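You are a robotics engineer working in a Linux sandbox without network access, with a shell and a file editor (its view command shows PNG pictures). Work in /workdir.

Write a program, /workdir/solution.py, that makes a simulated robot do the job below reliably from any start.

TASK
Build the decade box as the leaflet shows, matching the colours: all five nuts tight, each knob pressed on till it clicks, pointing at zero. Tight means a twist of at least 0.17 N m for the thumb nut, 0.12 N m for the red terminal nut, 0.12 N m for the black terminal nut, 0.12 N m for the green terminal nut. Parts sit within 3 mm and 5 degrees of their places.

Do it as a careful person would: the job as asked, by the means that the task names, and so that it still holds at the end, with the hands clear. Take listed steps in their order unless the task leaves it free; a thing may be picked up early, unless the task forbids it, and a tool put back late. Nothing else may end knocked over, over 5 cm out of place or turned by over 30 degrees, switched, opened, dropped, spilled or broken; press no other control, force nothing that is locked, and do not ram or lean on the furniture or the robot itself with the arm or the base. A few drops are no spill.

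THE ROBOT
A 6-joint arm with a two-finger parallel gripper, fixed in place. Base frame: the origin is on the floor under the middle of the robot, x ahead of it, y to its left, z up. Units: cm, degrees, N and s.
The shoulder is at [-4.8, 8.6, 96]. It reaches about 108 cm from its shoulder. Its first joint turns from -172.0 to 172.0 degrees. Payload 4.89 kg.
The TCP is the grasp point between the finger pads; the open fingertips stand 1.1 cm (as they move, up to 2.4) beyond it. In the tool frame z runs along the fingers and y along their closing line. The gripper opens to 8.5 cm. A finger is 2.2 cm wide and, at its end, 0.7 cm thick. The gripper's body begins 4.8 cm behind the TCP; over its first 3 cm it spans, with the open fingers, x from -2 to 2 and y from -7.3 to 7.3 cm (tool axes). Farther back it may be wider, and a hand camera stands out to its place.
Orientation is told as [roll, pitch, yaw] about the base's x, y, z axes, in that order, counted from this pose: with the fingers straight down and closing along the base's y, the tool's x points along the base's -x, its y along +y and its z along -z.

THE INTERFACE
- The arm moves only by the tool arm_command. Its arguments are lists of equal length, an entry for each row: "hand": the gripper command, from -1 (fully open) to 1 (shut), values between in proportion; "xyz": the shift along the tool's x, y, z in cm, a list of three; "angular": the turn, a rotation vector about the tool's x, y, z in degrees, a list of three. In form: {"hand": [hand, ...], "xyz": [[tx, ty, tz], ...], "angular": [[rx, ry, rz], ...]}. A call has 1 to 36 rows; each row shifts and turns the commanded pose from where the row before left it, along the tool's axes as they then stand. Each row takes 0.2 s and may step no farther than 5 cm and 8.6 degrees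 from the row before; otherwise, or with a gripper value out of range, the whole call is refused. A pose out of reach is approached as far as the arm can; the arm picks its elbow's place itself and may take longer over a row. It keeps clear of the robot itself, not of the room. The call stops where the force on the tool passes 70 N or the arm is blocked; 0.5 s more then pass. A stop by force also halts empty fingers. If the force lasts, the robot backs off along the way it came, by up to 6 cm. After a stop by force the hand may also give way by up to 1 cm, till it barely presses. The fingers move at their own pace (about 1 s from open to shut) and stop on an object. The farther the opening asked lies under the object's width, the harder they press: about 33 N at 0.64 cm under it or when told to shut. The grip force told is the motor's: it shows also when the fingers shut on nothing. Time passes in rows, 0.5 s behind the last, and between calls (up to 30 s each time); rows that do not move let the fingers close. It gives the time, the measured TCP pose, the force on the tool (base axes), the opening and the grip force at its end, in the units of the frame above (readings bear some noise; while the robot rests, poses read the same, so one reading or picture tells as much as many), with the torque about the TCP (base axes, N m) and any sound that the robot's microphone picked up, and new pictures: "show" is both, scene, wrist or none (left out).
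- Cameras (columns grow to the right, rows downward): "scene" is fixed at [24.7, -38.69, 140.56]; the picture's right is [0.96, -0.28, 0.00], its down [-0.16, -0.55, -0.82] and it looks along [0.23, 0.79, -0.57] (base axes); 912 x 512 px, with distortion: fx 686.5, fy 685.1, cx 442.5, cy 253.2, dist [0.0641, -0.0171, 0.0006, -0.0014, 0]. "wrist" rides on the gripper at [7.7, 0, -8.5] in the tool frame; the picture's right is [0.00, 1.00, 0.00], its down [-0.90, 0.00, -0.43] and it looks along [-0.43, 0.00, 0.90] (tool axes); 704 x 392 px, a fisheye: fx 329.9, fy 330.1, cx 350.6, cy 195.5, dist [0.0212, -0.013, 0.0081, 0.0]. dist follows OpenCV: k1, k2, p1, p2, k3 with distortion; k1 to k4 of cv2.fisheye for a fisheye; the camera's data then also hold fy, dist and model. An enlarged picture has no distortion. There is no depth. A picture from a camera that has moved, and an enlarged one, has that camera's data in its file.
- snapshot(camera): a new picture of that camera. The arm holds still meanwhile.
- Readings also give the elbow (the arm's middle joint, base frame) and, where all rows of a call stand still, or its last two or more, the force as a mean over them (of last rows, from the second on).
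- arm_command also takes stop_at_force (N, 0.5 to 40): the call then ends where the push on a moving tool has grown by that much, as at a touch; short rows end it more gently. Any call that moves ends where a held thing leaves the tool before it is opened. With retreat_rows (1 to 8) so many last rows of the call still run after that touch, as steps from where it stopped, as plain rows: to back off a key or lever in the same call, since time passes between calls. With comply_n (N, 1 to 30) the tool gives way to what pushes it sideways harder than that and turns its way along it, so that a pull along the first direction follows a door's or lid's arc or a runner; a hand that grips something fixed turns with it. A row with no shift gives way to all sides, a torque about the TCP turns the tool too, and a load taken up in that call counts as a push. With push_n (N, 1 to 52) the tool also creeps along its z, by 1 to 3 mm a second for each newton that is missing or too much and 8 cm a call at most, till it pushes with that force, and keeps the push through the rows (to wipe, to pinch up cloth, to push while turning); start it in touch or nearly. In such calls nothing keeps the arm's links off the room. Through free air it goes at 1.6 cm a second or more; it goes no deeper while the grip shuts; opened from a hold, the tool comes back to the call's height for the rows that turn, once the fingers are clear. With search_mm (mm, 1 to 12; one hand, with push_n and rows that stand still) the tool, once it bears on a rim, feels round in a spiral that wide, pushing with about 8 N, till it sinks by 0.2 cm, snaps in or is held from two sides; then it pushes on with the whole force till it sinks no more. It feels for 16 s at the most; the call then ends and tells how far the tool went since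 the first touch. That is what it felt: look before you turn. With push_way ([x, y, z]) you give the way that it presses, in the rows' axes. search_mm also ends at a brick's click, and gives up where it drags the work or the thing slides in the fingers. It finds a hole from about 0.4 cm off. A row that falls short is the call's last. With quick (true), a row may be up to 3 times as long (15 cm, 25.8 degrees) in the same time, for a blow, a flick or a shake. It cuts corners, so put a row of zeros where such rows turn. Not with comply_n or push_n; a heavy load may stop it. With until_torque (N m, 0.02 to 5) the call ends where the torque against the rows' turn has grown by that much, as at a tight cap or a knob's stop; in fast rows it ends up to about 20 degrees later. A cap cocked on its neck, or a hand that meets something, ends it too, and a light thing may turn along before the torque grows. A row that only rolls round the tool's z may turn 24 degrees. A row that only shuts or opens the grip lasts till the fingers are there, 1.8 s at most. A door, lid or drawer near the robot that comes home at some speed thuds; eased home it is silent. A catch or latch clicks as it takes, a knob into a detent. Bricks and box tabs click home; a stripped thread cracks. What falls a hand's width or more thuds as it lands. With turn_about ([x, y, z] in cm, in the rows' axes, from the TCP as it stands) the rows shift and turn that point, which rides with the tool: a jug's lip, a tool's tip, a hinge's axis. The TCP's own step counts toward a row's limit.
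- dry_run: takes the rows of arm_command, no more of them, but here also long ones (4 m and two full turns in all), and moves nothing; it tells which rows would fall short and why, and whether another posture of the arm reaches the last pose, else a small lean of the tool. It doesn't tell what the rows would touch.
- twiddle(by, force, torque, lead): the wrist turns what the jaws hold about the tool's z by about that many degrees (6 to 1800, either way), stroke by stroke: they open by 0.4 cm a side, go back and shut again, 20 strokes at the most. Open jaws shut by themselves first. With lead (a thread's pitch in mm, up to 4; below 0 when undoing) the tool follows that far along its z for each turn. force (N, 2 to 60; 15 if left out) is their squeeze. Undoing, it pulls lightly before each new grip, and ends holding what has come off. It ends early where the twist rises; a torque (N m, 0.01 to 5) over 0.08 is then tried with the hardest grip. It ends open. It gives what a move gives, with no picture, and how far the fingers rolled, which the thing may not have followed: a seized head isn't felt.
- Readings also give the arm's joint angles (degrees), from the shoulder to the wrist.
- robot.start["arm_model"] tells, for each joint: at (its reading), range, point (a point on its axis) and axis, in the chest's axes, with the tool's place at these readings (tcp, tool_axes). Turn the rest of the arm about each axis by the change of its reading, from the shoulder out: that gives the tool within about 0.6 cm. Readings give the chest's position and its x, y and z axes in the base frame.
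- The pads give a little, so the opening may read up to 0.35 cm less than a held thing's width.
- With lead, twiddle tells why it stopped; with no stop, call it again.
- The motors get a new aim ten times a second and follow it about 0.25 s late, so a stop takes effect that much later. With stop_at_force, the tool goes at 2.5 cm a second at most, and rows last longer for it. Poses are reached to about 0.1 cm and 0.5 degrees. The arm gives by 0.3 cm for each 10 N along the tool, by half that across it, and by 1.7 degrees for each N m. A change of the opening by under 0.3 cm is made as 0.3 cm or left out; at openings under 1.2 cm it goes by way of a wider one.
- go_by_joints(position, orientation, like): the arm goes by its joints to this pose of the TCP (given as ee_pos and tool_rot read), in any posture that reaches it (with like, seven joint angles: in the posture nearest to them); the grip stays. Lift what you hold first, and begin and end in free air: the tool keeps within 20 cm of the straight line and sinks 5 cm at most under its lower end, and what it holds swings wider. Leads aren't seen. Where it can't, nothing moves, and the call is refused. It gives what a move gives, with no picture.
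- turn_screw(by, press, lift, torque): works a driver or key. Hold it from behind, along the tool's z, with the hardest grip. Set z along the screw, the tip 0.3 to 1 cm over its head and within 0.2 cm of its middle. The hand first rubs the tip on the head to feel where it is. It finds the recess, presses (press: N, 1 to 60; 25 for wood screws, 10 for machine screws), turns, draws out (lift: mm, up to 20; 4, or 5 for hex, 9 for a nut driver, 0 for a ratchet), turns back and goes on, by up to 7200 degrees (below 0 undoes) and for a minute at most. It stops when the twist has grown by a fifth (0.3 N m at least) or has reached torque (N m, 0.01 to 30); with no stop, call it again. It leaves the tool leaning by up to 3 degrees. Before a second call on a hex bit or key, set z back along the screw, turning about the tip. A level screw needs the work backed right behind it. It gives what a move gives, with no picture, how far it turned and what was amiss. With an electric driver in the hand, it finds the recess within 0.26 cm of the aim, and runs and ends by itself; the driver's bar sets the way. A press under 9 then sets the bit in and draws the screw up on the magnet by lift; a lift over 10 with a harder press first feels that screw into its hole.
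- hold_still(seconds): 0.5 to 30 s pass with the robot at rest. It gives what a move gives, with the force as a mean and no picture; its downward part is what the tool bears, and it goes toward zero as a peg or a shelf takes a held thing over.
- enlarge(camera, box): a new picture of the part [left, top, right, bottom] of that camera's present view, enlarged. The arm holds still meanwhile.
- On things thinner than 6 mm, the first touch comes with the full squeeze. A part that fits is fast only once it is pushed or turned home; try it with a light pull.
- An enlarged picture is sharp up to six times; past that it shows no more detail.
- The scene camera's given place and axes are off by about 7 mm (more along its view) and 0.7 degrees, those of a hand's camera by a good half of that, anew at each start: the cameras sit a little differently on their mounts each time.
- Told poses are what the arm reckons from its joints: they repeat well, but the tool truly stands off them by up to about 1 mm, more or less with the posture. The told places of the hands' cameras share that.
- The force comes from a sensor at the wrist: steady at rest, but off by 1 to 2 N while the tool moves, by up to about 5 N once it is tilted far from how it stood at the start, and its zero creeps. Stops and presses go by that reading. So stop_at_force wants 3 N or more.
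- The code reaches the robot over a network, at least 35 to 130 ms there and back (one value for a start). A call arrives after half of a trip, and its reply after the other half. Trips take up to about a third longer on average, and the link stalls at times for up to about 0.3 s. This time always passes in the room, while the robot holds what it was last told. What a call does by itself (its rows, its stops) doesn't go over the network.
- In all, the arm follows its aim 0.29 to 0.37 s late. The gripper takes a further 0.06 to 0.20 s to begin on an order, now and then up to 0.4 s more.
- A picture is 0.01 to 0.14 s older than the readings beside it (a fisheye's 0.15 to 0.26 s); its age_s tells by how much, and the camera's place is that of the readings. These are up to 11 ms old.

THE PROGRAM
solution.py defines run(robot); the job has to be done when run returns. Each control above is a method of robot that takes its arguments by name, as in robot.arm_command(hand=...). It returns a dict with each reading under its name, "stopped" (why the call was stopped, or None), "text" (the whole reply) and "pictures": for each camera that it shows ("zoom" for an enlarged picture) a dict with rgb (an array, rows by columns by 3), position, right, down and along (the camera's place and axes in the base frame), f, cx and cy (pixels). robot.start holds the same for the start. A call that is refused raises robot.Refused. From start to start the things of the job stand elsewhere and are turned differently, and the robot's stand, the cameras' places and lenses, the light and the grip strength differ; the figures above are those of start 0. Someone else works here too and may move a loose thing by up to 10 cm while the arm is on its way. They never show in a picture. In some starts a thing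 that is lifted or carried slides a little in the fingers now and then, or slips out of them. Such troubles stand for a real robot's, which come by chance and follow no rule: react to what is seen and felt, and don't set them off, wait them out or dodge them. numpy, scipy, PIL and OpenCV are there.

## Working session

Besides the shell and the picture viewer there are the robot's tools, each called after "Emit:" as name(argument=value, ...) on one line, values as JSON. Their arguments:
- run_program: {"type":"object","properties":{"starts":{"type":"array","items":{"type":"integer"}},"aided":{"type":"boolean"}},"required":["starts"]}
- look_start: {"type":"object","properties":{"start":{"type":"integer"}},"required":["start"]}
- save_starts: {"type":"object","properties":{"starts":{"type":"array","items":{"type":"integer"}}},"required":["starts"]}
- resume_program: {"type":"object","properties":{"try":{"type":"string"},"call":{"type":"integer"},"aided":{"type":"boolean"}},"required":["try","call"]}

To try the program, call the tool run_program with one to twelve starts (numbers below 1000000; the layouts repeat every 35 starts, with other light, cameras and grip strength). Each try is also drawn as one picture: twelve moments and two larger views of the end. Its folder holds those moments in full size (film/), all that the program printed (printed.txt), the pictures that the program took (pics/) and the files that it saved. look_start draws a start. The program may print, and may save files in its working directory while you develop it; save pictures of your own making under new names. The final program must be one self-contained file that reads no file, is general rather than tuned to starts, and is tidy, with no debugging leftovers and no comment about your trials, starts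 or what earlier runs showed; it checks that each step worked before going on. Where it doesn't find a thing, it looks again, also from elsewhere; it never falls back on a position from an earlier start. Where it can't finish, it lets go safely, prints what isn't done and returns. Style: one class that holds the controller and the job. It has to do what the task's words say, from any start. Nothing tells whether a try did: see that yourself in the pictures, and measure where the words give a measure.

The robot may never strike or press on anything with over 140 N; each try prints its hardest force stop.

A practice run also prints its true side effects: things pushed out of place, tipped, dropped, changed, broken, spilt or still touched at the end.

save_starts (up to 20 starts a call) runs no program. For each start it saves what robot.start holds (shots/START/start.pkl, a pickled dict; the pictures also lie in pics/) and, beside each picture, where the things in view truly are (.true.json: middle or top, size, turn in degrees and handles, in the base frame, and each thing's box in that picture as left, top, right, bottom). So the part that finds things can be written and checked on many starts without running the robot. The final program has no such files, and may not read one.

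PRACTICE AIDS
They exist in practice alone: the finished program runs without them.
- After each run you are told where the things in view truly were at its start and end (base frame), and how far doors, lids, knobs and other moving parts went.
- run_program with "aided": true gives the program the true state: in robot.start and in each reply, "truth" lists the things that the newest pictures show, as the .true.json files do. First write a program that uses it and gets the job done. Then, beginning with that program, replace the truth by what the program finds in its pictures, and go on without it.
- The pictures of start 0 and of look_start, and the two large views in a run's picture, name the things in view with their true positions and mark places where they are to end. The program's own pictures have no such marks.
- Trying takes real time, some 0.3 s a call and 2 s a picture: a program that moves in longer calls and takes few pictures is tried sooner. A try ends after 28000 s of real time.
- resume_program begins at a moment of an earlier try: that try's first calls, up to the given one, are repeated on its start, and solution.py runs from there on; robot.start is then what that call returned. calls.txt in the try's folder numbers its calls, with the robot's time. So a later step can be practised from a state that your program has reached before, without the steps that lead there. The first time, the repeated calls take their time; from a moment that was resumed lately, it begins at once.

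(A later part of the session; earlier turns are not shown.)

```bash
cd /workdir && sed -n 1,400p src/e_builder.py
```

```text
# ---------------------------------------------------------------- the robot and the job

BENCH_GUESS = 74.0          # only for the first look; the bench's height is then measured
MOST_STRETCH = 81.3         # from the shoulder to the wrist
MOST_ROLL, STROKE = 169.0, 162.0    # of the last joint, either way: to get somewhere, and to spin a nut
CLEARANCE = 0.9             # how much wider than a part the fingers open to take it
CARRY_HEIGHT = 8.2          # of the lowest point of the hand or its load, over the bench
MOST_LEAN = 50.5            # of the hand; any more, and the wrist comes down to the bench
LINK_RADIUS = 6.4           # the room that the forearm and the wrist need round their middle lines
BARRED = 100                # the cost of a pose that mustn't be taken
DETOUR = 1.0                # the cost of standing a part elsewhere for a better grip
NUDGES = [(0, 0), (0.12, 0), (-0.12, 0), (0, 0.12), (0, -0.12)]


class DecadeBoxBuilder:
    def __init__(self, robot):
        self.robot = robot
        self.note(robot.start)
        self.aim, self.hand = self.tool.copy(), 8.5
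        self.shoulder = np.add(robot.start["chest position"], robot.start["arm_model"]["point"][0])
        self.lens = make_view(robot.start["pictures"]["wrist"], np.eye(4))
        self.camera, self.mount = inverse(self.tool) @ self.lens.told, np.eye(4)
        self.mats = []                          # the bench mat's colour in the whole pictures so far
        self.parts = list_parts()
        self.panel = next(part for part in self.parts if part.kind == "panel")
        self.bench, self.case, self.rest, self.site = BENCH_GUESS, None, None, None
        self.ground = self.distances = self.bare = None
        self.load = self.held = None            # the part in the fingers, and its pose in the tool frame
        self.taken_from = None                  # its pose before that
        self.play = np.eye(4)                   # the case's pose as seen from the panel that lies on it

    # ------------------------------------------------------------ moving

    def note(self, reply):
        self.reply, self.opening = reply, reply["gripper_width"]
        turn = Rotation.from_euler("xyz", reply["tool_rot"], degrees=True).as_rotvec(degrees=True)
        self.tool = pose(reply["ee_pos"], turn=turn) @ FINGERS_DOWN

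    def posture(self, tool):
        """For a pose of the tool: the arm's stretch, its first and last joints, the line of its last links."""
        wrist = tool[:3, 3] - 24.2 * tool[:3, 2] - self.shoulder
        pan = bearing_of(wrist) - np.degrees(np.arcsin(min(1, 13.4 / length(wrist[:2]))))
        link = np.cross(heading(pan + 90), tool[:3, 2])
        link /= length(link)
        forearm = wrist + 10 * link - 13.4 * heading(pan + 90)
        return SimpleNamespace(stretch=length(forearm), pan=pan, roll=-bearing_of(link @ tool[:3, :3]),
                               links=self.shoulder + [wrist, wrist + 11.5 * link, forearm, 0.7 * forearm])

    def reaches(self, tool, spare=0.0):
        posture = self.posture(tool)
        return posture.stretch < MOST_STRETCH - spare and abs(posture.roll) < MOST_ROLL

    def turning(self, tool):
        """A small cost for the roll of the wrist that it takes to get there."""
        return abs(self.posture(tool).roll - self.posture(self.aim).roll) / 2000

    def drawn_in(self, tool):
        """The pose, drawn towards the robot as far as it takes to reach it."""
        while self.posture(tool).stretch > MOST_STRETCH and length((tool[:3, 3] - self.shoulder)[:2]) > 30:
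            tool = shifted(tool, -0.1 * heading(bearing_of(tool[:3, 3] - self.shoulder)))
        return tool

    def path(self, start, goal, step=4.5, pivot=(0, 0, 0)):
        """Rows that take the tool's point `pivot` along a line, rolling the way that the last joint allows."""
        a, b = start @ pose(pivot), goal @ pose(pivot)
        swing = np.cross(a[:3, 2], b[:3, 2])
        swing *= np.degrees(np.arctan2(length(swing), a[:3, 2] @ b[:3, 2])) / max(length(swing), 1e-9)
        before, after = self.posture(start), self.posture(goal)
        twist = after.roll - before.roll - wrap(after.pan - before.pan)
        twist += wrap(yaw_of(inverse(pose(turn=swing) @ a) @ b) - twist)
        count = int(max(length(b[:3, 3] - a[:3, 3]) / step, length(swing) / 5, 0 if not any(pivot) else abs(twist) / 6)) + 1
        spin = twist - np.clip(twist, -6.5 * count, 6.5 * count)
        shares = [(i / count, float(i > count // 2)) for i in range(1, count + 1)]
        spins = int(np.ceil(abs(spin) / 22))
        shares[count // 2:count // 2] = [(count // 2 / count, i / spins) for i in range(1, spins + 1)]
        rows = []
        for along, spun in shares:
            row = pose(turn=swing * along) @ a @ pose(yaw=(twist - spin) * along + spin * spun)
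            row[:3, 3] = a[:3, 3] + along * (b[:3, 3] - a[:3, 3])
            rows.append(row @ inverse(pose(pivot)))
        return rows

    def send(self, rows, hands=None, **options):
        """Runs the rows, which are poses of the tool. Tells whether a touch or a twist ended them early."""
        hands = [float(1 - opening / 4.25) for opening in hands or [self.hand] * len(rows)]
        for first in range(0, len(rows), 36):
            batch, last = rows[first:first + 36], first + 36 >= len(rows)
            steps = [inverse(a) @ b for a, b in zip([self.aim, *batch], batch)]
            self.note(self.robot.arm_command(
                hand=hands[first:first + 36], xyz=[step[:3, 3].round(5).tolist() for step in steps],
                angular=[turn_of(step).round(5).tolist() for step in steps],
                **{name: value for name, value in options.items() if last or name != "show"}))
            stopped, short = self.reply["stopped"] or "", "out of reach" in self.reply["text"]
            if "on the row's line" in stopped and length(batch[-1][:3, 3] - self.aim[:3, 3]) > 0.01:
                way = batch[-1][:3, 3] - self.aim[:3, 3]
                self.aim = shifted(batch[-1], way * ((self.tool - batch[-1])[:3, 3] @ way) / (way @ way))
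            else:
                self.aim = self.tool.copy() if stopped or short else batch[-1]
            if self.load and (self.opening < self.load.width / 3 or "left the tool" in stopped):
                lost, self.load = self.load, None
                lost.last_seen = self.tool[:3, 3]
                raise RuntimeError(f"the {lost.name} slipped out of the fingers")
            if stopped and "asked" not in stopped:
                raise RuntimeError(f"the arm was {stopped}")
            if "stop_at_force" in options and "leant on" in self.reply["text"]:
                raise RuntimeError("the arm touched something")
            if short and length((self.tool - batch[-1])[:3, 3]) > 1:
                raise RuntimeError("the arm couldn't get there")
            if stopped:
                return True
        return False

    def move(self, goal, step=4.5, still=0, **options):
        return self.send(self.path(self.aim, goal, step) + [goal] * still, **options)

    def grip(self, opening):
        self.hand = min(opening, 8.5)
        self.send([self.aim])

    def trim(self, share):
        """Takes part of the miss between the aim and the measured pose as the aim's own error."""
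        miss = inverse(self.aim) @ self.tool
        self.aim = self.aim @ pose(share * miss[:3, 3], turn=share * turn_of(miss))

    def settle(self, goal):
        """Brings the held part to rest as near to its place at this tool pose as the joints allow."""
        for _ in range(4):
            above = shifted(goal, 0.3 * UP)
            self.send(self.path(self.aim, above, 1.5) + [above] + self.path(above, goal, 0.11))
            miss = inverse(goal @ self.held) @ self.tool @ self.held
            if length(miss[:2, 3]) < 0.04 and abs(miss[2, 3]) < 0.1 and length(turn_of(miss)) < 0.4:
                return
            self.trim(0.6)

    def body(self):
        """Points that fill the hand and its load, in the tool frame."""
        load = [apply(self.held, fill(self.load.shape))] if self.load else []
        return np.concatenate([hand_points(max(self.opening, self.hand)), *load])

    def raised(self, tool, height=CARRY_HEIGHT):
        """The pose, lifted until the hand and its load are at least this high over the bench."""
        body = self.body()
        tool = self.drawn_in(shifted(tool, max(0, self.bench + height - apply(tool, body)[:, 2].min()) * UP))
        while self.room(apply(tool, body), self.load).min() < 0.5 and tool[2, 3] < self.bench + 20:
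            tool = self.drawn_in(shifted(tool, UP))
        return tool

    def travel(self, goal, **options):
        """Goes up, across at the lowest height that is clear of everything, and down to the goal."""
        pivot = tuple(self.held[:3, 3]) if self.load is self.panel else (0, 0, 0)
        body = self.body()
        for height in (CARRY_HEIGHT, 10.5, 13, 16):
            start, end = self.raised(self.aim, height), self.raised(goal, height)
            across = self.path(start, end, 3 if self.load else 4.5, pivot)
            points = np.concatenate([apply(row, body) for row in self.path(start, end, 1.5, pivot)])
            if self.room(points[points[:, 2] < self.bench + 15], self.load).min(initial=9) > 0.7:
                break
        self.send(self.path(self.aim, start, 2) + [start] + across + self.path(end, goal, 2) + [goal], **options)
        self.trim(0.3)

    # ------------------------------------------------------------ what stands where

    def place_of(self, part, height):
        return self.case @ pose([*part.seat, height])

    def scene(self, but=None):
        """The things that have a model, as (shape, pose)."""
        things = [(case_shape(), self.case)] if self.case is not None else []
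        if self.panel.placed:
            things = [([block("steel", (11, 5.6), 0, RIM), *pin_shape()], self.case), (rest_shape(), self.rest)]
        for part in self.parts:
            if part is not but and part.placed:
                things.append((part.shape, self.place_of(part, part.home)))
            elif part is not but and part.pose is not None:
                things.append((part.shape, part.pose))
        return things

    def room(self, points, but=None, most=3.0):
        """How far each point is from the nearest thing, the bench apart."""
        gap = gaps(self.scene(but), points, most)
        if self.distances is not None:
            step = length(self.ground[1, 0] - self.ground[0, 0])
            cells = apply(inverse(self.site), points) / step + [*(np.array(self.bare.shape) - 1) / 2, 0]
            mapped = ndimage.map_coordinates(self.distances, np.moveaxis(cells, -1, 0), order=1, mode="nearest")
            gap = np.minimum(gap, np.where(cells[..., 2] < self.distances.shape[2], mapped, np.inf))
        return gap

    def crowding(self, tool, opening, but):
        """What it costs to put the hand there: nothing with room to spare, 1 or more where it would touch.

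        The arm's links feel nothing, so a pose where they would touch is barred.
        """
        hand, joints = apply(tool, hand_points(opening)), self.posture(tool).links
        links = np.linspace(joints[:-1], joints[1:], 14).reshape(-1, 3)
        spare = np.minimum(self.room(links, but, LINK_RADIUS + 2), links[:, 2] - self.bench).min() - LINK_RADIUS
        lowest = self.bench + np.where(length(hand - tool[:3, 3]) > 6, 1.5, 0.1)
        if spare < 0 or (hand[:, 2] < lowest).any():
            return BARRED
        squeeze = np.maximum(1.2 - self.room(hand, but), 0)
        return squeeze.max() ** 3 + 3 * (squeeze ** 2).mean() + max(0, 1 - spare / 2) ** 2

    def floor(self):
        """The points of the ground, lifted where the case or the panel covers them."""
        floor = self.ground.copy()
        plates = [(self.case, PANEL_TOP)] if self.panel.placed else [(self.case, BOARD_TOP), (self.panel.pose, 0.2)]
        for frame, face in plates:
            covered = (abs(apply(inverse(frame), self.ground)[..., :2]) < (10.8, 5.4)).all(axis=-1)
            floor[covered, 2] = frame[2, 3] + face
        return floor

    # ------------------------------------------------------------ looking

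    def view_of(self, picture):
        usual = np.median(self.mats, axis=0) if self.mats else None
        view = make_view(picture, self.mount, [(finger_shape(self.opening), self.tool)], usual)
        if view.fisheye is not None:
            self.mats.append(view.mat)
        return view

    def look_from(self, place, yaw):
        """A whole wrist picture from high over this place."""
        tool = self.drawn_in(pose([*place[:2], self.bench + 30], yaw) @ FINGERS_DOWN)
        self.hand = 8.5
        self.travel(tool, show="wrist")
        return self.view_of(self.reply["pictures"]["wrist"])

    def zoom(self, points):
        """An enlarged wrist picture that holds these points."""
        self.lens.frame = self.tool @ self.camera @ self.mount
        pixels, size = project(self.lens, points), np.array(self.lens.looks.shape[::-1])
        low, high = np.clip(pixels.min(axis=0), 0, size - 30), np.clip(pixels.max(axis=0), 30, size)
        reply = self.robot.enlarge(camera="wrist", box=[int(value) for value in (*low, *high)])
        return self.view_of(reply["pictures"]["zoom"])

    def zoom_on(self, shape, frame, margin):
        points = fill(shape)
        return self.zoom(apply(frame, points[:, None] + margin * np.r_[np.eye(3), -np.eye(3)]).reshape(-1, 3))

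    def find_panel(self):
        """Looks where the scene camera points, then further round the robot, until the panel is seen."""
        camera = self.robot.start["pictures"]["scene"]
        eye, along = np.array(camera["position"]), np.array(camera["along"])
        spot = eye + along * (self.bench - eye[2]) / along[2] - self.shoulder
        for change in (0, 25, 50, -25, -50):
            way = bearing_of(spot) + change
            place = self.shoulder + np.clip(length(spot[:2]) - 12, 45, 75) * heading(way)
            view = self.look_from(place, way)
            level = np.array([*place[:2], self.bench + PANEL_REST])
            self.panel.pose = find_plate([view], self.panel.shape, level, 0.2, "light")
            if self.panel.pose is not None:
                return
        raise RuntimeError("the dial panel wasn't found")

    def calibrate(self):
        """Measures the camera's mount and the bench's height on the panel, from several sides."""
        middle, way = self.panel.pose[:3, 3], bearing_of(self.panel.pose[:3, 3] - self.shoulder)
        views = [self.look_from(middle - 5 * heading(way) + side * heading(way + 90), way) for side in (22, -22)]
        for swing, tilt, distance in ((0, 0, 38), (-100, -15, 27), (0, 20, 23), (100, -15, 27)):
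            tool = pose(yaw=way + swing, turn=(0, tilt, 0)) @ FINGERS_DOWN
            camera = tool @ self.camera @ pose(turn=(14, 0, 0))
            self.travel(self.drawn_in(shifted(tool, middle - distance * camera[:3, 2] - camera[:3, 3])))
            views.append(self.zoom_on(self.panel.shape[:1], self.panel.pose, 1.5))
        self.mount, self.panel.pose = sit_of_camera(views, self.panel.pose)
        self.bench, self.rest = self.panel.pose[2, 3] - PANEL_REST, self.panel.pose
        outward = yaw_of(self.panel.pose) + 90
        outward += 180 * (abs(wrap(outward - way)) > 90)
        self.site = pose([*self.panel.pose[:2, 3], self.bench], outward) @ pose([12, 0, 0])
        self.ground = apply(self.site, grid(42, 58, 0.5))

    def survey(self, wide=False):
        """Looks over the bench from six places: finds the case, the panel and the loose parts, maps the rest."""
        stations = [(-17, 24), (4, 24), (4, 0), (4, -24), (-17, -24), (-17, 0)]
        if wide:
            stations = [(-24, 36), (-6, 40), (8, 14), (8, -14), (-6, -40), (-24, -36), (-24, -12), (-24, 12)]
        views = [self.look_from(apply(self.site, [x, y, 0]), yaw_of(self.site)) for x, y in stations]
        self.find_case_and_panel(views)
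        loose = [part for part in self.parts if not part.placed and part is not self.panel]
        for part in loose:
            part.last_seen, part.pose = part.last_seen if part.pose is None else part.pose[:3, 3], None
        find_parts(views, self.floor(), loose, self.scene())
        inside = ([block("steel", (11, 5.6), 0, RIM)], self.case)
        under = [] if self.panel.placed else [([block("white", (11, 5.6), -PANEL_REST, 0)], self.panel.pose)]
        self.distances, self.bare = map_obstacles(views, self.ground, [inside, *under, *self.scene()])

    def find_case_and_panel(self, views):
        panel, level = self.panel, self.site[:3, 3]
        if panel.placed:
            case = find_plate(views, panel.shape, level + RIM * UP, 0.2, "light")
        else:
            case = find_plate(views, case_shape(), level, BOARD_TOP, "green")
            found = find_plate(views, panel.shape, level + PANEL_REST * UP, 0.2, "light",
                               panel.rests if panel.upset else panel.rests[:1])
            if found is None:
                panel.upset = True
                raise RuntimeError("the panel wasn't found")
            on_its_rest = tilt_of(found) < 2 and abs(found[2, 3] - self.bench - PANEL_REST) < 0.5
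            panel.pose = pose([*found[:2, 3], self.bench + PANEL_REST], yaw_of(found)) if on_its_rest else found
        if case is not None:
            self.case = pose([*case[:2, 3], self.bench], yaw_of(case))
        elif not self.panel_hides_case():
            raise RuntimeError("the case wasn't found")

    def panel_hides_case(self):
        if self.case is None or self.panel.pose is None:
            return False
        return (abs(apply(inverse(self.case), self.panel.pose[:3, 3])[:2]) < (20, 10)).all()

    def measure_case(self):
        """Measures the case afresh from where the hand is: by its inside, or by the panel and the posts."""
        others = [(self.load.shape, self.tool @ self.held)] if self.load else []
        placed = [part for part in self.parts if part.placed and part is not self.panel]
        if self.panel.placed:
            others += [(part.shape, self.place_of(part, part.home)) for part in placed if part.kind != "deck"]
            lid = self.fit_plate(self.panel.shape, self.case @ inverse(self.play) @ pose(RIM * UP), 0, others)
            self.measure_play(lid, others)
            self.case = lid @ pose(-RIM * UP) @ self.play
        else:
            decks = [solid for deck in placed for solid in shape_at(deck.shape, [*deck.seat, deck.home])]
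            shadow = [block("hand", (11.3, 5.9), 0, 0.3)]
            found = self.fit_plate(case_shape() + decks, self.case, 0.2, [*others, (shadow, self.case)])
            self.case = pose([*found[:2, 3], self.bench], yaw_of(found))

    def fit_plate(self, shape, guess, rise, others):
        view = self.zoom_on([block("steel", (10, 5), RIM * self.panel.placed, RIM)], self.case, 0.5)
        result = max((fit([view], shape, guess, (1, 1, rise, 0, 0, 3), others, (*coarse, 0.12, 0.06, 0.04), 0.2)
                      for coarse in ((0.6, 0.3), ())), key=lambda result: result.support)
        if result.share < 0.35:
            raise RuntimeError("the case isn't where it was")
        return result.pose

    def measure_play(self, lid, others):
        """Measures how the bare posts stand in the panel's holes."""
        box = lid @ pose(-RIM * UP)
        posts = [disc("brass", 0.24, 5.8, POST_TOP - 0.1, part.seat) for part in self.parts
                 if part.kind == "terminal nut" and not part.placed]
        if posts:
            found = fit([self.zoom_on(posts, box, 1)], posts, box, (0.2, 0.2, 0, 0, 0, 0),
                        [(self.panel.shape, lid), *others], (0.15, 0.08, 0.04), 0.05)
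            if found.share > 0.5 and length((found.pose - box)[:3, 3]) < 0.2:
                self.play = inverse(box) @ found.pose

    def measure_loose(self, part, any_turn=False):
        """Measures a loose part from close by, with the hand over it."""
        others, guess = self.scene(part), part.pose
        view = self.zoom_on(part.shape, guess, 1.2)
        if part is not self.panel:
            guess = match([view], part.shape, turned(np.eye(4), guess[:3, 3], 30, True) if any_turn else [guess],
                          others, 0.8, 0.1)[1]
        if any_turn:
            guess = best_turn([view], part, guess, others)
        result = fit([view], part.shape, guess, (1, 1, 0, 0, 0, 8 * part.keyed), others,
                     (0.4, 0.2, 0.1, 0.05, 0.04), 0.2 if part is self.panel else 0.1)
        if result.share < 0.5:
            raise RuntimeError(f"the {part.name} isn't where it was")
        part.pose = result.pose

    def inspect(self, part):
        """Finds how a part that may have fallen lies, from close by and from three sides."""
        place, others, views = footing(part.shape, part.pose), self.scene(part), []
        self.hand = 8.5
        for swing in (-100, 0, 100):
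            self.travel(self.raised(pose(place, bearing_of(place - self.shoulder) + swing) @ FINGERS_DOWN))
            views.append(self.zoom_on([disc("bench", bounds(part.shape)[1], 0, 2)], pose(place), 1.5))
        result = find_rest(views, part, place, others, self.bench)
        if result.share < 0.38:
            part.not_at.append(place)
            raise RuntimeError(f"the {part.name} isn't where it seemed to be")
        height = footing(part.shape, result.pose)[2] - self.bench
        part.pose, part.not_at = shifted(result.pose, -height * (height < 0.3) * UP), []
        if tilt_of(part.pose) < 6:
            part.pose, part.upset = pose(footing(part.shape, part.pose), yaw_of(part.pose)), height > 0.3
        if tilt_of(part.pose) < 35:
            part.pose = best_turn(views, part, part.pose, others)

    def measure_load(self):
        """Measures how the part lies in the fingers now; it may have slid down or swung in them."""
        part, guess, others = self.load, self.tool @ self.held, self.scene(self.load)
        view = self.zoom_on(part.shape, guess, 0.8)
        spacing, large = 0.2 if part is self.panel else 0.07, part.kind in ("deck", "panel")
        twist = 8 * (part.keyed and part.kind != "deck")
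        best = fit([view], part.shape, guess, (0.3, 0.3, 0.3 * large, 3 * large, 3 * large, twist),
                   others, (0.15, 0.08, 0.04), spacing)
        needed = best.share + (0.03 if large else 0.12)
        slides = [(0, 0)] + [(depth, swing) for depth in (0, 0.6) for swing in (-10, 10) if best.share < 0.65]
        for depth, swing in slides:
            guess = self.tool @ pose([0, 0, 1.5 + depth], turn=(0, swing, 0)) @ pose([0, 0, -1.5]) @ self.held
            slid = fit([view], part.shape, guess, (1, 1, 1, 10, 10, 8 * part.keyed),
                       others, (0.6, 0.6, 0.3, 0.15, 0.08, 0.04), spacing)
            if slid.share > needed:
                best, needed = slid, slid.share
        if best.share < 0.5:
            raise RuntimeError(f"the {part.name} has shifted in the fingers")
        if part.kind == "knob" and abs(yaw_of(inverse(best.pose) @ best_turn([view], part, best.pose, others))) > 10:
            raise RuntimeError(f"the {part.name} points another way than it seemed to")
        self.held = inverse(self.tool) @ best.pose

    def seen_at_place(self, part, *heights):
        """The part's pose if it is seen at its place in the case at one of these heights, or else None."""
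        self.measure_case()
        view = self.zoom_on(part.shape, self.place_of(part, np.mean(heights)), 1.0)
```

```bash
cd /workdir && sed -n 401,790p src/e_builder.py
```

```text
        for place in (self.place_of(part, height) for height in heights):
            result = fit([view], part.shape, place, (0.3, 0.3, 0.3, 0, 0, 8 * part.keyed), self.scene(part))
            miss = inverse(place) @ result.pose
            if result.share > 0.4 and length(miss[:3, 3]) < 0.3 and abs(yaw_of(miss)) < 5:
                return result.pose
        return None

    # ------------------------------------------------------------ picking up and putting down

    def grasps_on(self, part, frame):
        """The grips that the hand can lean to when the part has this pose."""
        if part is self.panel:
            grips = handle_grips(part)
        else:
            grips = side_grips(part, True) if tilt_of(frame) < 35 else side_grips(part, False) + rough_grips(part)
        for grip in grips:
            grip.tool = frame @ grip.tool
            grip.cost = grip.detours * DETOUR + tilt_of(grip.tool @ FINGERS_DOWN) / 200
        return sorted((grip for grip in grips if tilt_of(grip.tool @ FINGERS_DOWN) < MOST_LEAN),
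                      key=lambda grip: grip.cost)

    def seating(self, part, held):
        """The cheapest way to hold the part at its place in the case: (cost, the part's pose there)."""
        place = self.place_of(part, part.stops)
        options = [(np.inf, place)]
        for spin in [0] if part.keyed else range(0, 360, 30):
            tool = place @ pose(yaw=spin) @ inverse(held)
            if self.reaches(tool):
                cost = self.crowding(tool, part.width + 0.7, part) + self.turning(tool)
                options.append((cost, place @ pose(yaw=spin)))
        return min(options, key=lambda option: option[0])

    def plan_grasp(self, part):
        """The best grip. One at a slant, or one that won't do for seating the part, costs a detour."""
        best, least = None, BARRED
        for grasp in self.grasps_on(part, part.pose):
            if grasp.cost < least and self.reaches(grasp.tool, 0.3):
                cost = grasp.cost + self.turning(grasp.tool)
                for failed in (inverse(other) @ grasp.tool for other in part.blocked):
                    cost += 1.5 * (length(failed[:3, 3]) < 2 and length(turn_of(failed)) < 25)
                if cost < least:
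                    cost += self.crowding(grasp.tool, grasp.width + CLEARANCE, part)
                if cost < least and part.keyed and not grasp.detours:
                    seating = self.seating(part, inverse(grasp.tool) @ part.pose)[0]
                    cost += seating if part is self.panel else min(seating, DETOUR)
                if cost < least:
                    best, least = grasp, cost
        if best is None:
            part.blocked.append(part.pose)
            raise RuntimeError(f"the {part.name} is out of reach")
        return best

    def pick(self, part):
        if part.pose is None:
            part.not_at.clear()
            raise RuntimeError(f"the {part.name} wasn't found")
        inspected = part.upset and part is not self.panel
        if inspected:
            self.inspect(part)
        elif part.kind in ("deck", "knob"):
            self.hand = part.width + CLEARANCE
            self.travel(self.raised(self.plan_grasp(part).tool @ pose([-6, 0, 0])))
            self.measure_loose(part, any_turn=True)
        grasp, planned = self.plan_grasp(part), part.pose
        self.hand = grasp.width + CLEARANCE
        self.travel(self.raised(grasp.tool @ pose([0, 0, -2])))
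        if not inspected:
            self.measure_loose(part)
        moved = part.pose @ inverse(planned) if part is self.panel else pose((part.pose - planned)[:3, 3])
        self.close_on(part, moved @ grasp.tool, grasp.width)

    def close_on(self, part, tool, width):
        """Brings the open fingers round the part, from above and at last along their length, and grips."""
        before = tool @ pose([0, 0, -2.5 if part is self.panel else -2])
        above = self.raised(before)
        part.blocked.append(tool)
        if not self.send(self.path(self.aim, above) + self.path(above, before, 0.5), stop_at_force=6):
            self.trim(0.8)
            if self.move(tool, 0.3, stop_at_force=6):
                self.move(self.tool @ pose([0, 0, -0.1]))
        if length((self.tool - tool)[:3, 3]) > 0.55:
            self.move(self.tool @ pose([0, 0, -1]), 0.5)
            raise RuntimeError(f"the hand met something on its way to the {part.name}")
        self.grip(0)
        if not -0.25 < self.opening - width < 0.35:
            raise RuntimeError(f"the fingers didn't close on the {part.name}")
        part.blocked.pop()
        self.load, self.held = part, inverse(self.tool) @ part.pose
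        if part is not self.panel:
            self.held[1, 3] = (inverse(tool) @ part.pose)[1, 3]     # the fingers have centred it
        self.taken_from, part.pose = part.pose, None

    def release(self):
        """Opens the fingers a little and lifts them clear."""
        width, self.load = self.opening, None
        self.grip(width + 0.7)
        self.move(self.raised(self.aim), 1.5, still=2)

    def way_to_set_down(self):
        """How the held part is best put down: on its foot if the hand can lean so far, else on its side.

        Where the hand leans far, the part is left a little tipped, and drops the rest of the way.
        """
        def cost(frame):
            tool = frame @ inverse(self.held)
            lean = tilt_of(tool @ FINGERS_DOWN)
            barred = lean > MOST_LEAN + 5 or apply(tool, points)[:, 2].min() < -0.3
            return lean + 100 * (tilt_of(frame) > 1) + 100 * (tilt_of(frame) > 100) + 1000 * barred

        points, spins = hand_points(self.opening), [0] if self.load.kind == "deck" else range(0, 360, 5)
        rest = min((rest @ pose(yaw=spin) for rest in self.load.rests for spin in spins), key=cost)
        hand = rest @ inverse(self.held) @ FINGERS_DOWN
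        hinge = np.cross(hand[:3, 2], UP)
        rest = pose(turn=hinge / max(length(hinge), 1e-9) * np.clip(tilt_of(hand) - 36, 0, 11)) @ rest
        return shifted(rest, -footing(self.load.shape, rest))

    def next_grasps(self, rest):
        """A few of the grips that will suit the held part best, once it has settled from this pose."""
        settled = min(self.load.rests, key=lambda other: abs(tilt_of(other) - tilt_of(rest)))
        grasps = self.grasps_on(self.load, settled)
        grasps = [grasp for grasp in grasps if grasp.cost < grasps[0].cost + 1e-4]
        return grasps[::max(1, len(grasps) // 8)]

    def free_place(self):
        """A pose on bare bench for the held part, near by, with room for the hand now and when it comes back.

        If there is none, the part goes back to where it was taken from.
        """
        def cost_of(tool, width, spare):
            return self.crowding(tool, width + CLEARANCE, None) if self.reaches(tool, spare) else BARRED

        def cost_later(place):
            costs = sorted(cost_of(place @ grasp.tool, grasp.width, 2) for grasp in grasps)
            return np.mean(costs[:max(1, len(costs) - 2)])

        here, rest = self.tool @ self.held, self.way_to_set_down()
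        step, grasps = length(self.ground[1, 0] - self.ground[0, 0]), self.next_grasps(rest)
        room = np.minimum(step * ndimage.distance_transform_edt(self.bare),
                          gaps(self.scene(), self.ground + 0.5 * UP, 6))
        away = length((self.ground - self.shoulder)[..., :2])
        usable = (away > 42) & (away < 86) & (room > 2.5) & (length((self.ground - here[:3, 3])[..., :2]) > 3)
        score = 8 * np.minimum(room, 5) - length(self.ground - here[:3, 3]) * 0.5 + 100
        best, least = self.taken_from, BARRED / 2
        for cell in peaks(score * usable, 9, 0)[:16]:
            for place in (pose(self.ground[cell], yaw) for yaw in range(0, 360, 20)):
                tool = shifted(place @ rest @ inverse(self.held), 0.5 * UP)
                cost = self.turning(tool) - score[cell] / 40
                if cost < least:
                    cost += cost_of(tool, self.opening, 1)
                if cost < least:
                    cost += min(cost_later(place), 10)
                if cost < least:
                    best, least = place @ rest, cost
        return best

    def put_down(self):
        """Sets the held part down on the bench, or lays the panel back on its rest."""
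        part = self.load
        place = self.rest if part is self.panel else self.free_place()
        tool = place @ inverse(self.held)
        self.travel(self.raised(tool))
        if not self.move(shifted(tool, 1.5 * UP), 0.5, stop_at_force=6):
            self.move(shifted(tool, -UP), 0.15, stop_at_force=3)
        part.pose, part.upset = place, tilt_of(place) > 1
        self.release()

    # ------------------------------------------------------------ the steps

    def fetch(self, part):
        """Ends holding the part along its axis. One that needs another grip is first stood on a free place."""
        for _ in range(5):
            self.pick(part)
            upright = tilt_of(self.held @ FINGERS_DOWN) < 8 and abs(self.opening - part.width) < 0.35
            if upright and self.seating(part, self.held)[0] < 1.2 * DETOUR:
                return
            self.put_down()
        raise RuntimeError(f"no grip on the {part.name} lets it be put in its place")

    def lower_onto(self, part):
        """Lowers the held part onto its pin or into its seat, and checks by the depth that it went on."""
        spin = inverse(self.place_of(part, part.stops)) @ self.seating(part, self.held)[1]

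        def tool_at(height, nudge=(0, 0)):
            return self.place_of(part, height) @ spin @ inverse(self.held) @ pose([*nudge, 0])

        for _ in range(2):
            self.travel(self.raised(tool_at(part.meets, (0, 0) if part is self.panel else (-2, 0))))
            if part is not self.panel:
                self.measure_case()
            self.measure_load()
            self.move(self.raised(tool_at(part.meets)))
            for nudge in NUDGES:
                self.settle(tool_at(part.meets + 0.25, nudge))
                if not self.move(tool_at(part.stops - 0.7, nudge), 0.12, stop_at_force=3.5):
                    raise RuntimeError(f"the {part.name} met nothing at its place")
                foot = (inverse(self.case) @ self.tool @ self.held)[2, 3]
                if foot < part.stops + min(0.25, 0.45 * (part.meets - part.stops)):
                    return
        raise RuntimeError(f"the {part.name} wouldn't go onto its place")

    def run_down(self, part):
        """Spins the nut down its thread in long strokes, till it bears."""
        axis, self.load = self.tool @ self.held, None
        self.hand = part.width + 0.7
        tool = pose(axis[:3, 3], yaw_of(self.tool)) @ pose([0, 0, part.grip + fingertip(part.width)]) @ FINGERS_DOWN
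        self.grip(self.hand)
        self.move(tool, 0.1, still=1)
        self.trim(0.5)
        first, stalls = part.turned, 0
        while part.turned < THREAD + 800:
            back = -STROKE - self.posture(self.aim).roll
            sag = (self.tool - tool)[2, 3] + (part.turned - first) / 360 * PITCH - self.reply["ft_force"][2] / 29
            start = shifted(self.aim, -np.clip(0.7 * sag, -0.2, 0.2) * UP)
            rows = [start @ pose(yaw=back * i / 14) for i in range(15)]
            self.send([self.aim, *rows, rows[-1]], [self.hand] * 16 + [0])
            before = self.posture(self.tool).roll
            bears = self.send([self.aim @ pose(yaw=2 * STROKE * i / 14) for i in range(1, 15)], [0] * 14,
                              until_torque=0.08)
            part.turned += self.posture(self.tool).roll - before
            if abs(self.opening - part.width) > 0.25:
                raise RuntimeError(f"the {part.name} came off its thread")
            stalls = stalls + 1 if bears else 0
            if bears and (part.turned > THREAD - 220 or stalls > 2):
                return

    def tighten(self, part):
        """Twists the nut till the wrist feels well over the torque that counts as tight."""
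        for margin in (1.45, 1.3, 1.15, 1.1):
            self.note(self.robot.twiddle(by=360, force=15, torque=round(part.tight * margin, 3), lead=10 * PITCH))
            self.aim, self.hand = self.tool.copy(), self.opening
            if "rose to the torque asked" in (self.reply["stopped"] or ""):
                return
        raise RuntimeError(f"the {part.name} didn't come tight")

    def press(self, part):
        """Presses the knob till it clicks: in the grip, and failing that with the shut fingers on its cap."""
        for depth in (1.1, 0.3):
            self.move(shifted(self.aim, -depth * UP), 0.1, still=2)
            if self.reply.get("heard"):
                self.move(shifted(self.tool, 0.05 * UP), 0.3)
                return
        self.move(shifted(self.tool, 0.05 * UP), 0.3)
        self.release()
        self.grip(0)
        cap = pose(self.place_of(part, part.home + 1.75 + fingertip(0))[:3, 3], yaw_of(self.aim)) @ FINGERS_DOWN
        self.move(shifted(cap, 0.5 * UP), 0.3)
        self.move(shifted(cap, -1.8 * UP), 0.1, stop_at_force=32)
        if not self.reply.get("heard"):
            raise RuntimeError(f"the {part.name} didn't click")

    def install(self, part):
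        """Puts the part on its place, fastens it, and checks by eye that it sits there."""
        if not part.placed:
            if part is self.panel and not self.panel_hides_case():
                tool = self.case @ inverse(part.pose) @ self.plan_grasp(part).tool
                self.travel(self.raised(shifted(tool, (self.case - tool)[:3, 3]) @ pose([-5, 0, 0]), 10))
                self.measure_case()
            self.fetch(part)
            self.lower_onto(part)
            part.placed = True
        if not part.fastened:
            if part.kind == "knob":
                self.press(part)
            elif part.kind.endswith("nut"):
                self.run_down(part)
                self.tighten(part)
            part.fastened = True
        self.release()
        if part is self.panel:
            self.measure_case()
        elif self.seen_at_place(part, part.home) is None:
            raise RuntimeError(f"the {part.name} isn't seen at its place")
        part.done = True

    # ------------------------------------------------------------ after a mishap

    def clear_hand(self):
        """Puts down a loose part that is held, and lifts the hand clear."""
        if self.load and not self.load.placed:
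            self.put_down()
        self.release()

    def take_stock(self, part, wide):
        """Finds out where the part is now. One that sits on its place is gripped again to be fastened."""
        self.clear_hand()
        part.upset = True
        self.survey(wide)
        place = self.place_of(part, part.home)
        if part is self.panel or not (part.placed or part.pose is None or length((part.pose - place)[:2, 3]) < 2):
            return
        above = self.raised(pose(place[:3, 3], bearing_of(place[:3, 3] - self.shoulder)) @ FINGERS_DOWN)
        self.travel(above)
        found = self.seen_at_place(part, part.home, (part.home + part.stops) / 2, part.stops)
        if found is None and part.placed:
            part.placed, part.fastened, part.turned = False, False, 0.0
            self.survey(wide)
        elif found is not None:
            part.placed, part.pose = True, None
            if not part.fastened and part.stops > part.home:
                part.pose, self.hand = found, part.width + CLEARANCE
                tool = self.plan_grasp(part).tool
                self.travel(self.raised(tool))
                self.close_on(part, tool, part.width)

    def drag(self, part):
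        """Draws a part out into the open under the tips of the shut fingers."""
        foot = footing(part.shape, part.pose)
        top = foot + UP * (apply(part.pose, fill(part.shape))[:, 2].max() - foot[2])
        tools = [pose(top, yaw, (0, slant, 0)) @ FINGERS_DOWN @ pose([1.1 * np.sign(slant), 0, -fingertip(0)])
                 for slant in SLANTS for yaw in range(0, 360, 15)]
        shifts = [3.5 * heading(way) for way in range(0, 360, 15)]
        body = apply(part.pose, fill(part.shape))
        shift = max(shifts, key=lambda shift: np.mean([self.room(body + shift * share, part).min() for share in (
            0.25, 0.5, 1)]) - 0.05 * length(foot + shift - self.shoulder))
        tools = [tool for tool in tools if self.reaches(tool, 0.3) and self.reaches(shifted(tool, shift))]
        costs = [max(self.crowding(shifted(tool, way - 0.7 * UP), 0, part) for way in (0, shift))
                 + tilt_of(tool @ FINGERS_DOWN) / 200 for tool in tools]
        if min(costs, default=BARRED) >= BARRED:
            raise RuntimeError(f"the {part.name} is out of reach")
        tool = tools[np.argmin(costs)]
        self.hand = 0
        self.travel(self.raised(tool))
        if not self.move(shifted(tool, UP), 0.5, stop_at_force=6):
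            self.move(shifted(tool, -1.2 * UP), 0.15, stop_at_force=4)
        if abs((self.tool - tool)[2, 3]) < 0.9:
            self.move(shifted(self.tool, -0.3 * UP), 0.15, still=1)
            self.move(shifted(self.aim, shift), 0.3, stop_at_force=20)
        self.move(self.raised(self.aim), 1.5)

    def make_room(self, part):
        """For a part that the hand can't get at: moves a loose neighbour away, or else drags the part out."""
        def distance(other):
            return length(footing(other.shape, other.pose) - footing(part.shape, part.pose))

        loose = [other for other in self.parts if other.pose is not None and other is not part
                 and other is not self.panel]
        nearest = min(loose, key=distance, default=None)
        part.blocked.clear()
        if nearest and distance(nearest) < 4.5 and not nearest.blocked:
            nearest.upset = True
            self.pick(nearest)
            self.put_down()
        else:
            self.inspect(part)
            self.drag(part)
            self.survey()

    # ------------------------------------------------------------ the job

    def succeeds(self, tries, step, *arguments):
        """Calls the step with the count of its failures so far, till it works or the tries are used up."""
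        for failures in range(tries):
            try:
                step(failures, *arguments)
                return True
            except (RuntimeError, self.robot.Refused) as trouble:
                print(f"Trouble: {trouble}.")
        return False

    def get_bearings(self, failures):
        self.find_panel()
        self.calibrate()
        self.survey(wide=failures % 2 == 1)

    def see_to(self, failures, part):
        if failures:
            self.take_stock(part, wide=failures % 3 == 0)
            if len(part.blocked) > 1 and part.pose is not None and part is not self.panel:
                self.make_room(part)
        self.install(part)

    def withdraw(self, failures):
        if failures < 2:
            self.clear_hand()
        else:
            self.release()
        self.move(self.raised(self.aim, 16))

    def build(self):
        if self.succeeds(4, self.get_bearings):
            for part in self.parts:
                if not self.succeeds(15, self.see_to, part):
                    break
        self.succeeds(3, self.withdraw)
        missing = [part.name for part in self.parts if not part.done]
        print("Not done: " + ", ".join(missing) + "." if missing else "The decade box is built.")


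def run(robot):
    DecadeBoxBuilder(robot).build()
```

```bash
cd /workdir && cat dev/debug.py; cat dev/tight.py; cat dev/show.sh; cat dev/ed.py
```

```text
# ---- development wrapper
import pickle, time
np.set_printoptions(precision=3, suppress=True, linewidth=190)
import builtins
_OUT = open('debug.txt', 'w')
def print(*a, **k):
    builtins.print(*a, file=_OUT, flush=True)
    if str(a[0]).startswith(('Trouble', 'Not done', 'The decade')): builtins.print(*a)
_CALLS = []; _LOG = []; _S = SimpleNamespace(b=None, truth=None, tag='')
def _state(b):
    return dict(tool=b.tool, opening=b.opening, mount=b.mount, case=b.case, held=b.held, load=b.load and b.load.name, bench=b.bench, time=b.reply['time'], play=b.play, site=b.site, rest=b.rest,
                parts=[(p.name, p.pose, p.placed) for p in b.parts])
def _true(*names):
    for t in _S.truth or []:
        if all(n in t['name'] for n in names): print('      TRUE', t['name'], t['centre'], t['yaw'], t['tilt'], t['foot_top_z'])
class _Robot:
    def __init__(s, robot): s._r = robot; s.start = robot.start; s.Refused = robot.Refused; s.n = 0
    def __getattr__(s, name):
        def call(**k):
            r = getattr(s._r, name)(**k); s.n += 1; _CALLS.append((s.n, name, _S.tag, {a: v for a, v in k.items() if a not in ('xyz', 'angular', 'hand')}, {a: v for a, v in r.items() if a not in ('pictures', 'truth')}))
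            if r.get('truth'): _S.truth = r['truth']
            if 'ee_pos' in r and (r['stopped'] or r.get('heard') or name != 'arm_command' or _S.tag in ('press', 'run_down')):
                print('    #%d' % s.n, name, 't', r['time'], r['ee_pos'], r['tool_rot'], 'F', r['ft_force'], 'Tz', r['torque'][2], 'w', r['gripper_width'], 'g', r['grip_force'], r.get('heard', ''), r.get('fingers rolled', ''), (r['stopped'] or '')[:150].replace("; the commanded pose now lies on the row's line, as far along as the tool got", ''))
            return r
        return call
_fit = fit
def fit(views, shape, guess, slack, *a, **k):
    r = _fit(views, shape, guess, slack, *a, **k)
    if _S.tag.startswith(('measure', 'seen_at')):
        d = inverse(guess) @ r.pose; print('      fit', _S.tag, len(_LOG) - 1, d[:3, 3], turn_of(d).round(2), 'share %.2f' % r.share, sum(len(e.local) for e in r.edges))
    return r
def _wrap(name):
    f = getattr(DecadeBoxBuilder, name)
    def g(b, *a, **k):
        old, _S.tag = _S.tag, name; part = a[0] if a and hasattr(a[0], 'kind') else None; t0 = time.time()
        if name in ('install', 'pick', 'lower_onto', 'put_down', 'survey', 'run_down', 'press', 'tighten', 'inspect', 'drag', 'make_room', 'take_stock'): print(' ' * (name != 'install') * 2 + name, part.name if part else '', 't', b.reply['time'], '#%d' % b.robot.n, flush=True)
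        try: r = f(b, *a, **k)
        finally: _S.tag = old
        if name == 'calibrate': print('mount', b.mount[:3, 3], turn_of(b.mount), 'bench', b.bench)
        if name == 'survey': print('   case', b.case[:3, 3], yaw_of(b.case), [(p.name, None if p.pose is None else p.pose[:2, 3].round(1).tolist()) for p in b.parts if not p.placed])
        if name == 'survey' and b.reply['time'] > 45: [print('      TRUE', t['name'], t['centre'], t['yaw'], t['tilt'], t['foot_top_z']) for t in _S.truth or [] if t['tilt']]
        if name == 'plan_grasp': t = r.tool; print('    grasp', t[:3, 3], 'yaw %.0f lean %.0f detours %.1f w %.2f' % (yaw_of(t), tilt_of(t @ FINGERS_DOWN), r.detours, r.width), 'crowd %.2f' % b.crowding(t, r.width + CLEARANCE, part), 'stretch %.1f roll %.0f' % (b.posture(t).stretch, b.posture(t).roll), '%.1fs' % (time.time() - t0))
        if name == 'pick': print('    held', b.held[:3, 3], 'w', b.opening, 'g', b.reply['grip_force'])
        if name == 'settle': m = inverse(a[0] @ b.held) @ b.tool @ b.held; print('    settled', m[:3, 3], turn_of(m).round(2), 't', b.reply['time'])
        if name == 'lower_onto': print('    foot', (inverse(b.place_of(part, 0)) @ b.tool @ b.held)[:3, 3])
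        if name == 'inspect': print('      think', apply(part.pose, bounds(part.shape)[0]), 'tilt %.0f' % tilt_of(part.pose), 'heading %.0f' % bearing_of(part.pose[:3, 2]))
        if name == 'free_place': print('    place', r[:3, 3], 'tilt %.0f lean %.0f' % (tilt_of(r), tilt_of(r @ inverse(b.held) @ FINGERS_DOWN)), '%.1fs' % (time.time() - t0))
        if name in ('measure_loose', 'seen_at_place', 'inspect') and part is not b.panel: _true(*part.name.replace('brass', '').split())
        if name == 'measure_load': _true(*b.load.name.replace('brass', '').replace('white', '').split()); print('      think', apply(b.tool @ b.held, bounds(b.load.shape)[0]), 'yaw %.1f tilt %.1f' % (yaw_of(b.tool @ b.held), tilt_of(b.tool @ b.held)))
        return r
    setattr(DecadeBoxBuilder, name, g)
for _n in ('install', 'pick', 'lower_onto', 'put_down', 'survey', 'run_down', 'press', 'calibrate', 'plan_grasp', 'settle', 'measure_loose', 'measure_load', 'measure_case', 'find_panel', 'tighten', 'inspect', 'seen_at_place', 'drag', 'make_room', 'take_stock', 'free_place'):
    _wrap(_n)
_view_of = DecadeBoxBuilder.view_of
def _logged(b, picture):
    q = dict(picture); q['rgb'] = cv2.imencode('.png', picture['rgb'])[1]; _LOG.append((_S.tag, q, _state(b), _S.truth)); return _view_of(b, picture)
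DecadeBoxBuilder.view_of = _logged
_send = DecadeBoxBuilder.send
def _dropping(b, rows, hands=None, **o):
    i = next((i for i, p in enumerate(b.parts) if p is b.load), None)
    if i in _S.plan and _S.tag in ('lower_onto', 'put_down') and len(rows) > 5 and hands is None:
        share = _S.plan.pop(i); top = next(j for j in range(1, len(rows)) if np.allclose(rows[j], rows[j - 1], atol=1e-6))
        j = int(round(top + share * (len(rows) - top))) if share >= 0 else max(1, int(top * (1 + share)))
        j = min(j, len(rows) - 1); rows = rows[:j + 1] + [rows[j]] * 10; hands = [0] * j + [b.load.width + 2] * 5 + [0] * 6
        print('Trouble INJECTED drop of', b.load.name, 'row', j, 'of', len(rows), rows[j][:3, 3])
    return _send(b, rows, hands, **o)
DecadeBoxBuilder.send = _dropping
def run(robot):
    b = DecadeBoxBuilder(_Robot(robot))
    k = min(_EE, key=lambda k: length(np.subtract(_EE[k], robot.start['ee_pos'][:2])))
    _S.plan = dict(PLAN.get(k, {})) if length(np.subtract(_EE[k], robot.start['ee_pos'][:2])) < 0.1 else {}
    drags = set(DRAG.get(k, ())) if _S.plan else set(); stock = b.take_stock
    def stocked(part, wide):
        stock(part, wide); i = [p is part for p in b.parts].index(True)
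        if i in drags and part.pose is not None: drags.discard(i); part.blocked += [np.eye(4)] * 2; print('Trouble INJECTED blocked', part.name)
    b.take_stock = stocked
    if LIMIT is not None:
        inner = b.install
        def limited(part):
            if [p is part for p in b.parts].index(True) >= LIMIT: raise KeyboardInterrupt
            inner(part)
        b.install = limited
    try: b.build()
    except KeyboardInterrupt: print('limit reached')
    finally: pickle.dump(_LOG, open('log.pkl', 'wb')); pickle.dump(_CALLS, open('calls.pkl', 'wb'))
from rl import *
import glob
for run in sys.argv[1:]:
    L=load(run); C=pickle.load(open(f'runs/{run}/calls.pkl','rb')); out=[]
    for i,e in enumerate(L):
        if e.tag!='measure_load' or 'nut' not in e.st.load: continue
        def near(e2,P):
            c=[t for t in e2.truth or [] if 'nut' in t['name'] and length(np.array(t['centre'][:2])-P[:2])<1.2]
            return c[0] if c else None
        P=(e.st.tool@e.st.held)[:3,3]; t0=near(e,P)
        j=next((j for j in range(i+1,len(L)) if L[j].tag in('seen_at_place','measure_load')),None)
        if j is None or L[j].tag!='seen_at_place': continue
        Q=L[j].st.tool[:3,3]; t1=next((near(x,Q) for x in L[j-2:j+8] if x.st.time>=L[j].st.time and near(x,Q)),None)
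        if t0 is None:
            k=max(k for k in range(i) if L[k].tag=='measure_loose'); t0=near(L[k],L[k].st.tool[:3,3])
            if t0: t0=dict(t0,yaw=t0['yaw']+yaw_of(e.st.tool)-yaw_of(L[k].st.tool))
        cs=[c for c in C if 'time' in c[4] and e.st.time<c[4]['time']<=L[j].st.time]
        tw=[c[4]['fingers rolled'] for c in cs if c[1]=='twiddle']; own=[c for c in cs if c[2]=='run_down' and 'until_torque' in c[3]]
        out.append('%s %s n%d %s'%(e.st.load[:7],'%.0f'%wrap(t0['yaw']-t1['yaw']) if t0 and t1 else '?',len(own),[int(x) for x in tw]))
    print(run,'g',next(c[4]['grip_force'] for c in C if c[4].get('grip_force',0)>10),' | '.join(out))
#!/bin/sh
# show.sh run from_pattern nth lines
awk -v p="$2" -v n="${3:-1}" -v m="${4:-40}" '$0 ~ p {c++} c>=n && !/fit measure_loose/ && !/fit measure_case/ && k<m {print; k++}' /workdir/runs/$1/debug.txt | sed -e 's/; the commanded pose is now the measured one//' -e 's/the force on the tool changed by as much as was asked/touch/' -e 's/arm_command //' | cut -c1-${5:-170}
def sub(path,a,b,n=1):
    s=open(path).read(); assert s.count(a)>=1,(path,a); open(path,'w').write(s.replace(a,b) if n==0 else s.replace(a,b,n))
def between(path,a,b,new):
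    s=open(path).read(); i=s.index(a); j=s.index(b,i); open(path,'w').write(s[:i]+new+s[j:])
A,B,C,D,E=('/workdir/src/%s.py'%n for n in('a_geometry','b_models','c_pictures','d_finding','e_builder'))
DBG='/workdir/dev/debug.py'
```

```bash
cd /workdir && python3 dev/tight.py 026_start0 026_start10 026_start11 026_start117 026_start16 026_start17 026_start19 026_start3 026_start39 026_start5 026_start77 026_start84 2>&1 | cut -c1-250
```

```text
026_start0 g 32.7 brass t 19 n7 [9] | brass t 22 n7 [1] | red ter 16 n7 [10] | black t 16 n7 [17] | green t 22 n7 [10]
026_start10 g 29.6 brass t 19 n7 [0] | brass t 23 n7 [0] | red ter 14 n7 [8] | black t 18 n7 [0] | green t 21 n7 [8]
026_start11 g 22.2 brass t 24 n7 [360, 319, 0] | brass t 26 n7 [360, 42] | red ter 22 n7 [115] | black t 19 n7 [37] | green t 20 n7 [47]
026_start117 g 36.7 brass t 22 n7 [1] | brass t 25 n7 [1] | red ter 23 n7 [9] | black t 17 n7 [1] | green t 23 n7 [9]
026_start16 g 23.5 brass t 18 n7 [9] | brass t 23 n7 [8] | red ter 17 n7 [9] | black t 19 n7 [9] | green t 17 n7 [9]
026_start17 g 34.2 brass t 79 n7 [8] | brass t 26 n7 [0] | red ter 20 n7 [7] | black t 17 n7 [8] | green t 19 n7 [8]
026_start19 g 31.7 brass t 12 n7 [40] | brass t 25 n7 [9] | red ter 20 n7 [1] | black t 21 n7 [9] | green t 21 n7 [9]
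026_start3 g 29.1 brass t 18 n7 [9] | brass t 25 n7 [51] | red ter 23 n7 [9] | black t 23 n7 [1] | green t 21 n7 [9]
026_start39 g 30.5 brass t 17 n7 [8] | brass t 79 n7 [8] | red ter 16 n7 [8] | black t 19 n7 [8] | green t 22 n7 [1]
026_start5 g 30.0 brass t 19 n7 [1] | brass t 23 n7 [10] | red ter 14 n7 [1] | black t 16 n7 [17] | green t 17 n7 [1]
026_start77 g 44.1 brass t 18 n7 [7] | brass t 21 n7 [4] | red ter 17 n7 [8] | black t 18 n7 [0] | green t 20 n7 [7]
026_start84 g 22.7 brass t 34 n7 [50] | brass t 24 n7 [138] | red ter 16 n7 [9] | black t 20 n7 [9] | green t 21 n7 [58]
```

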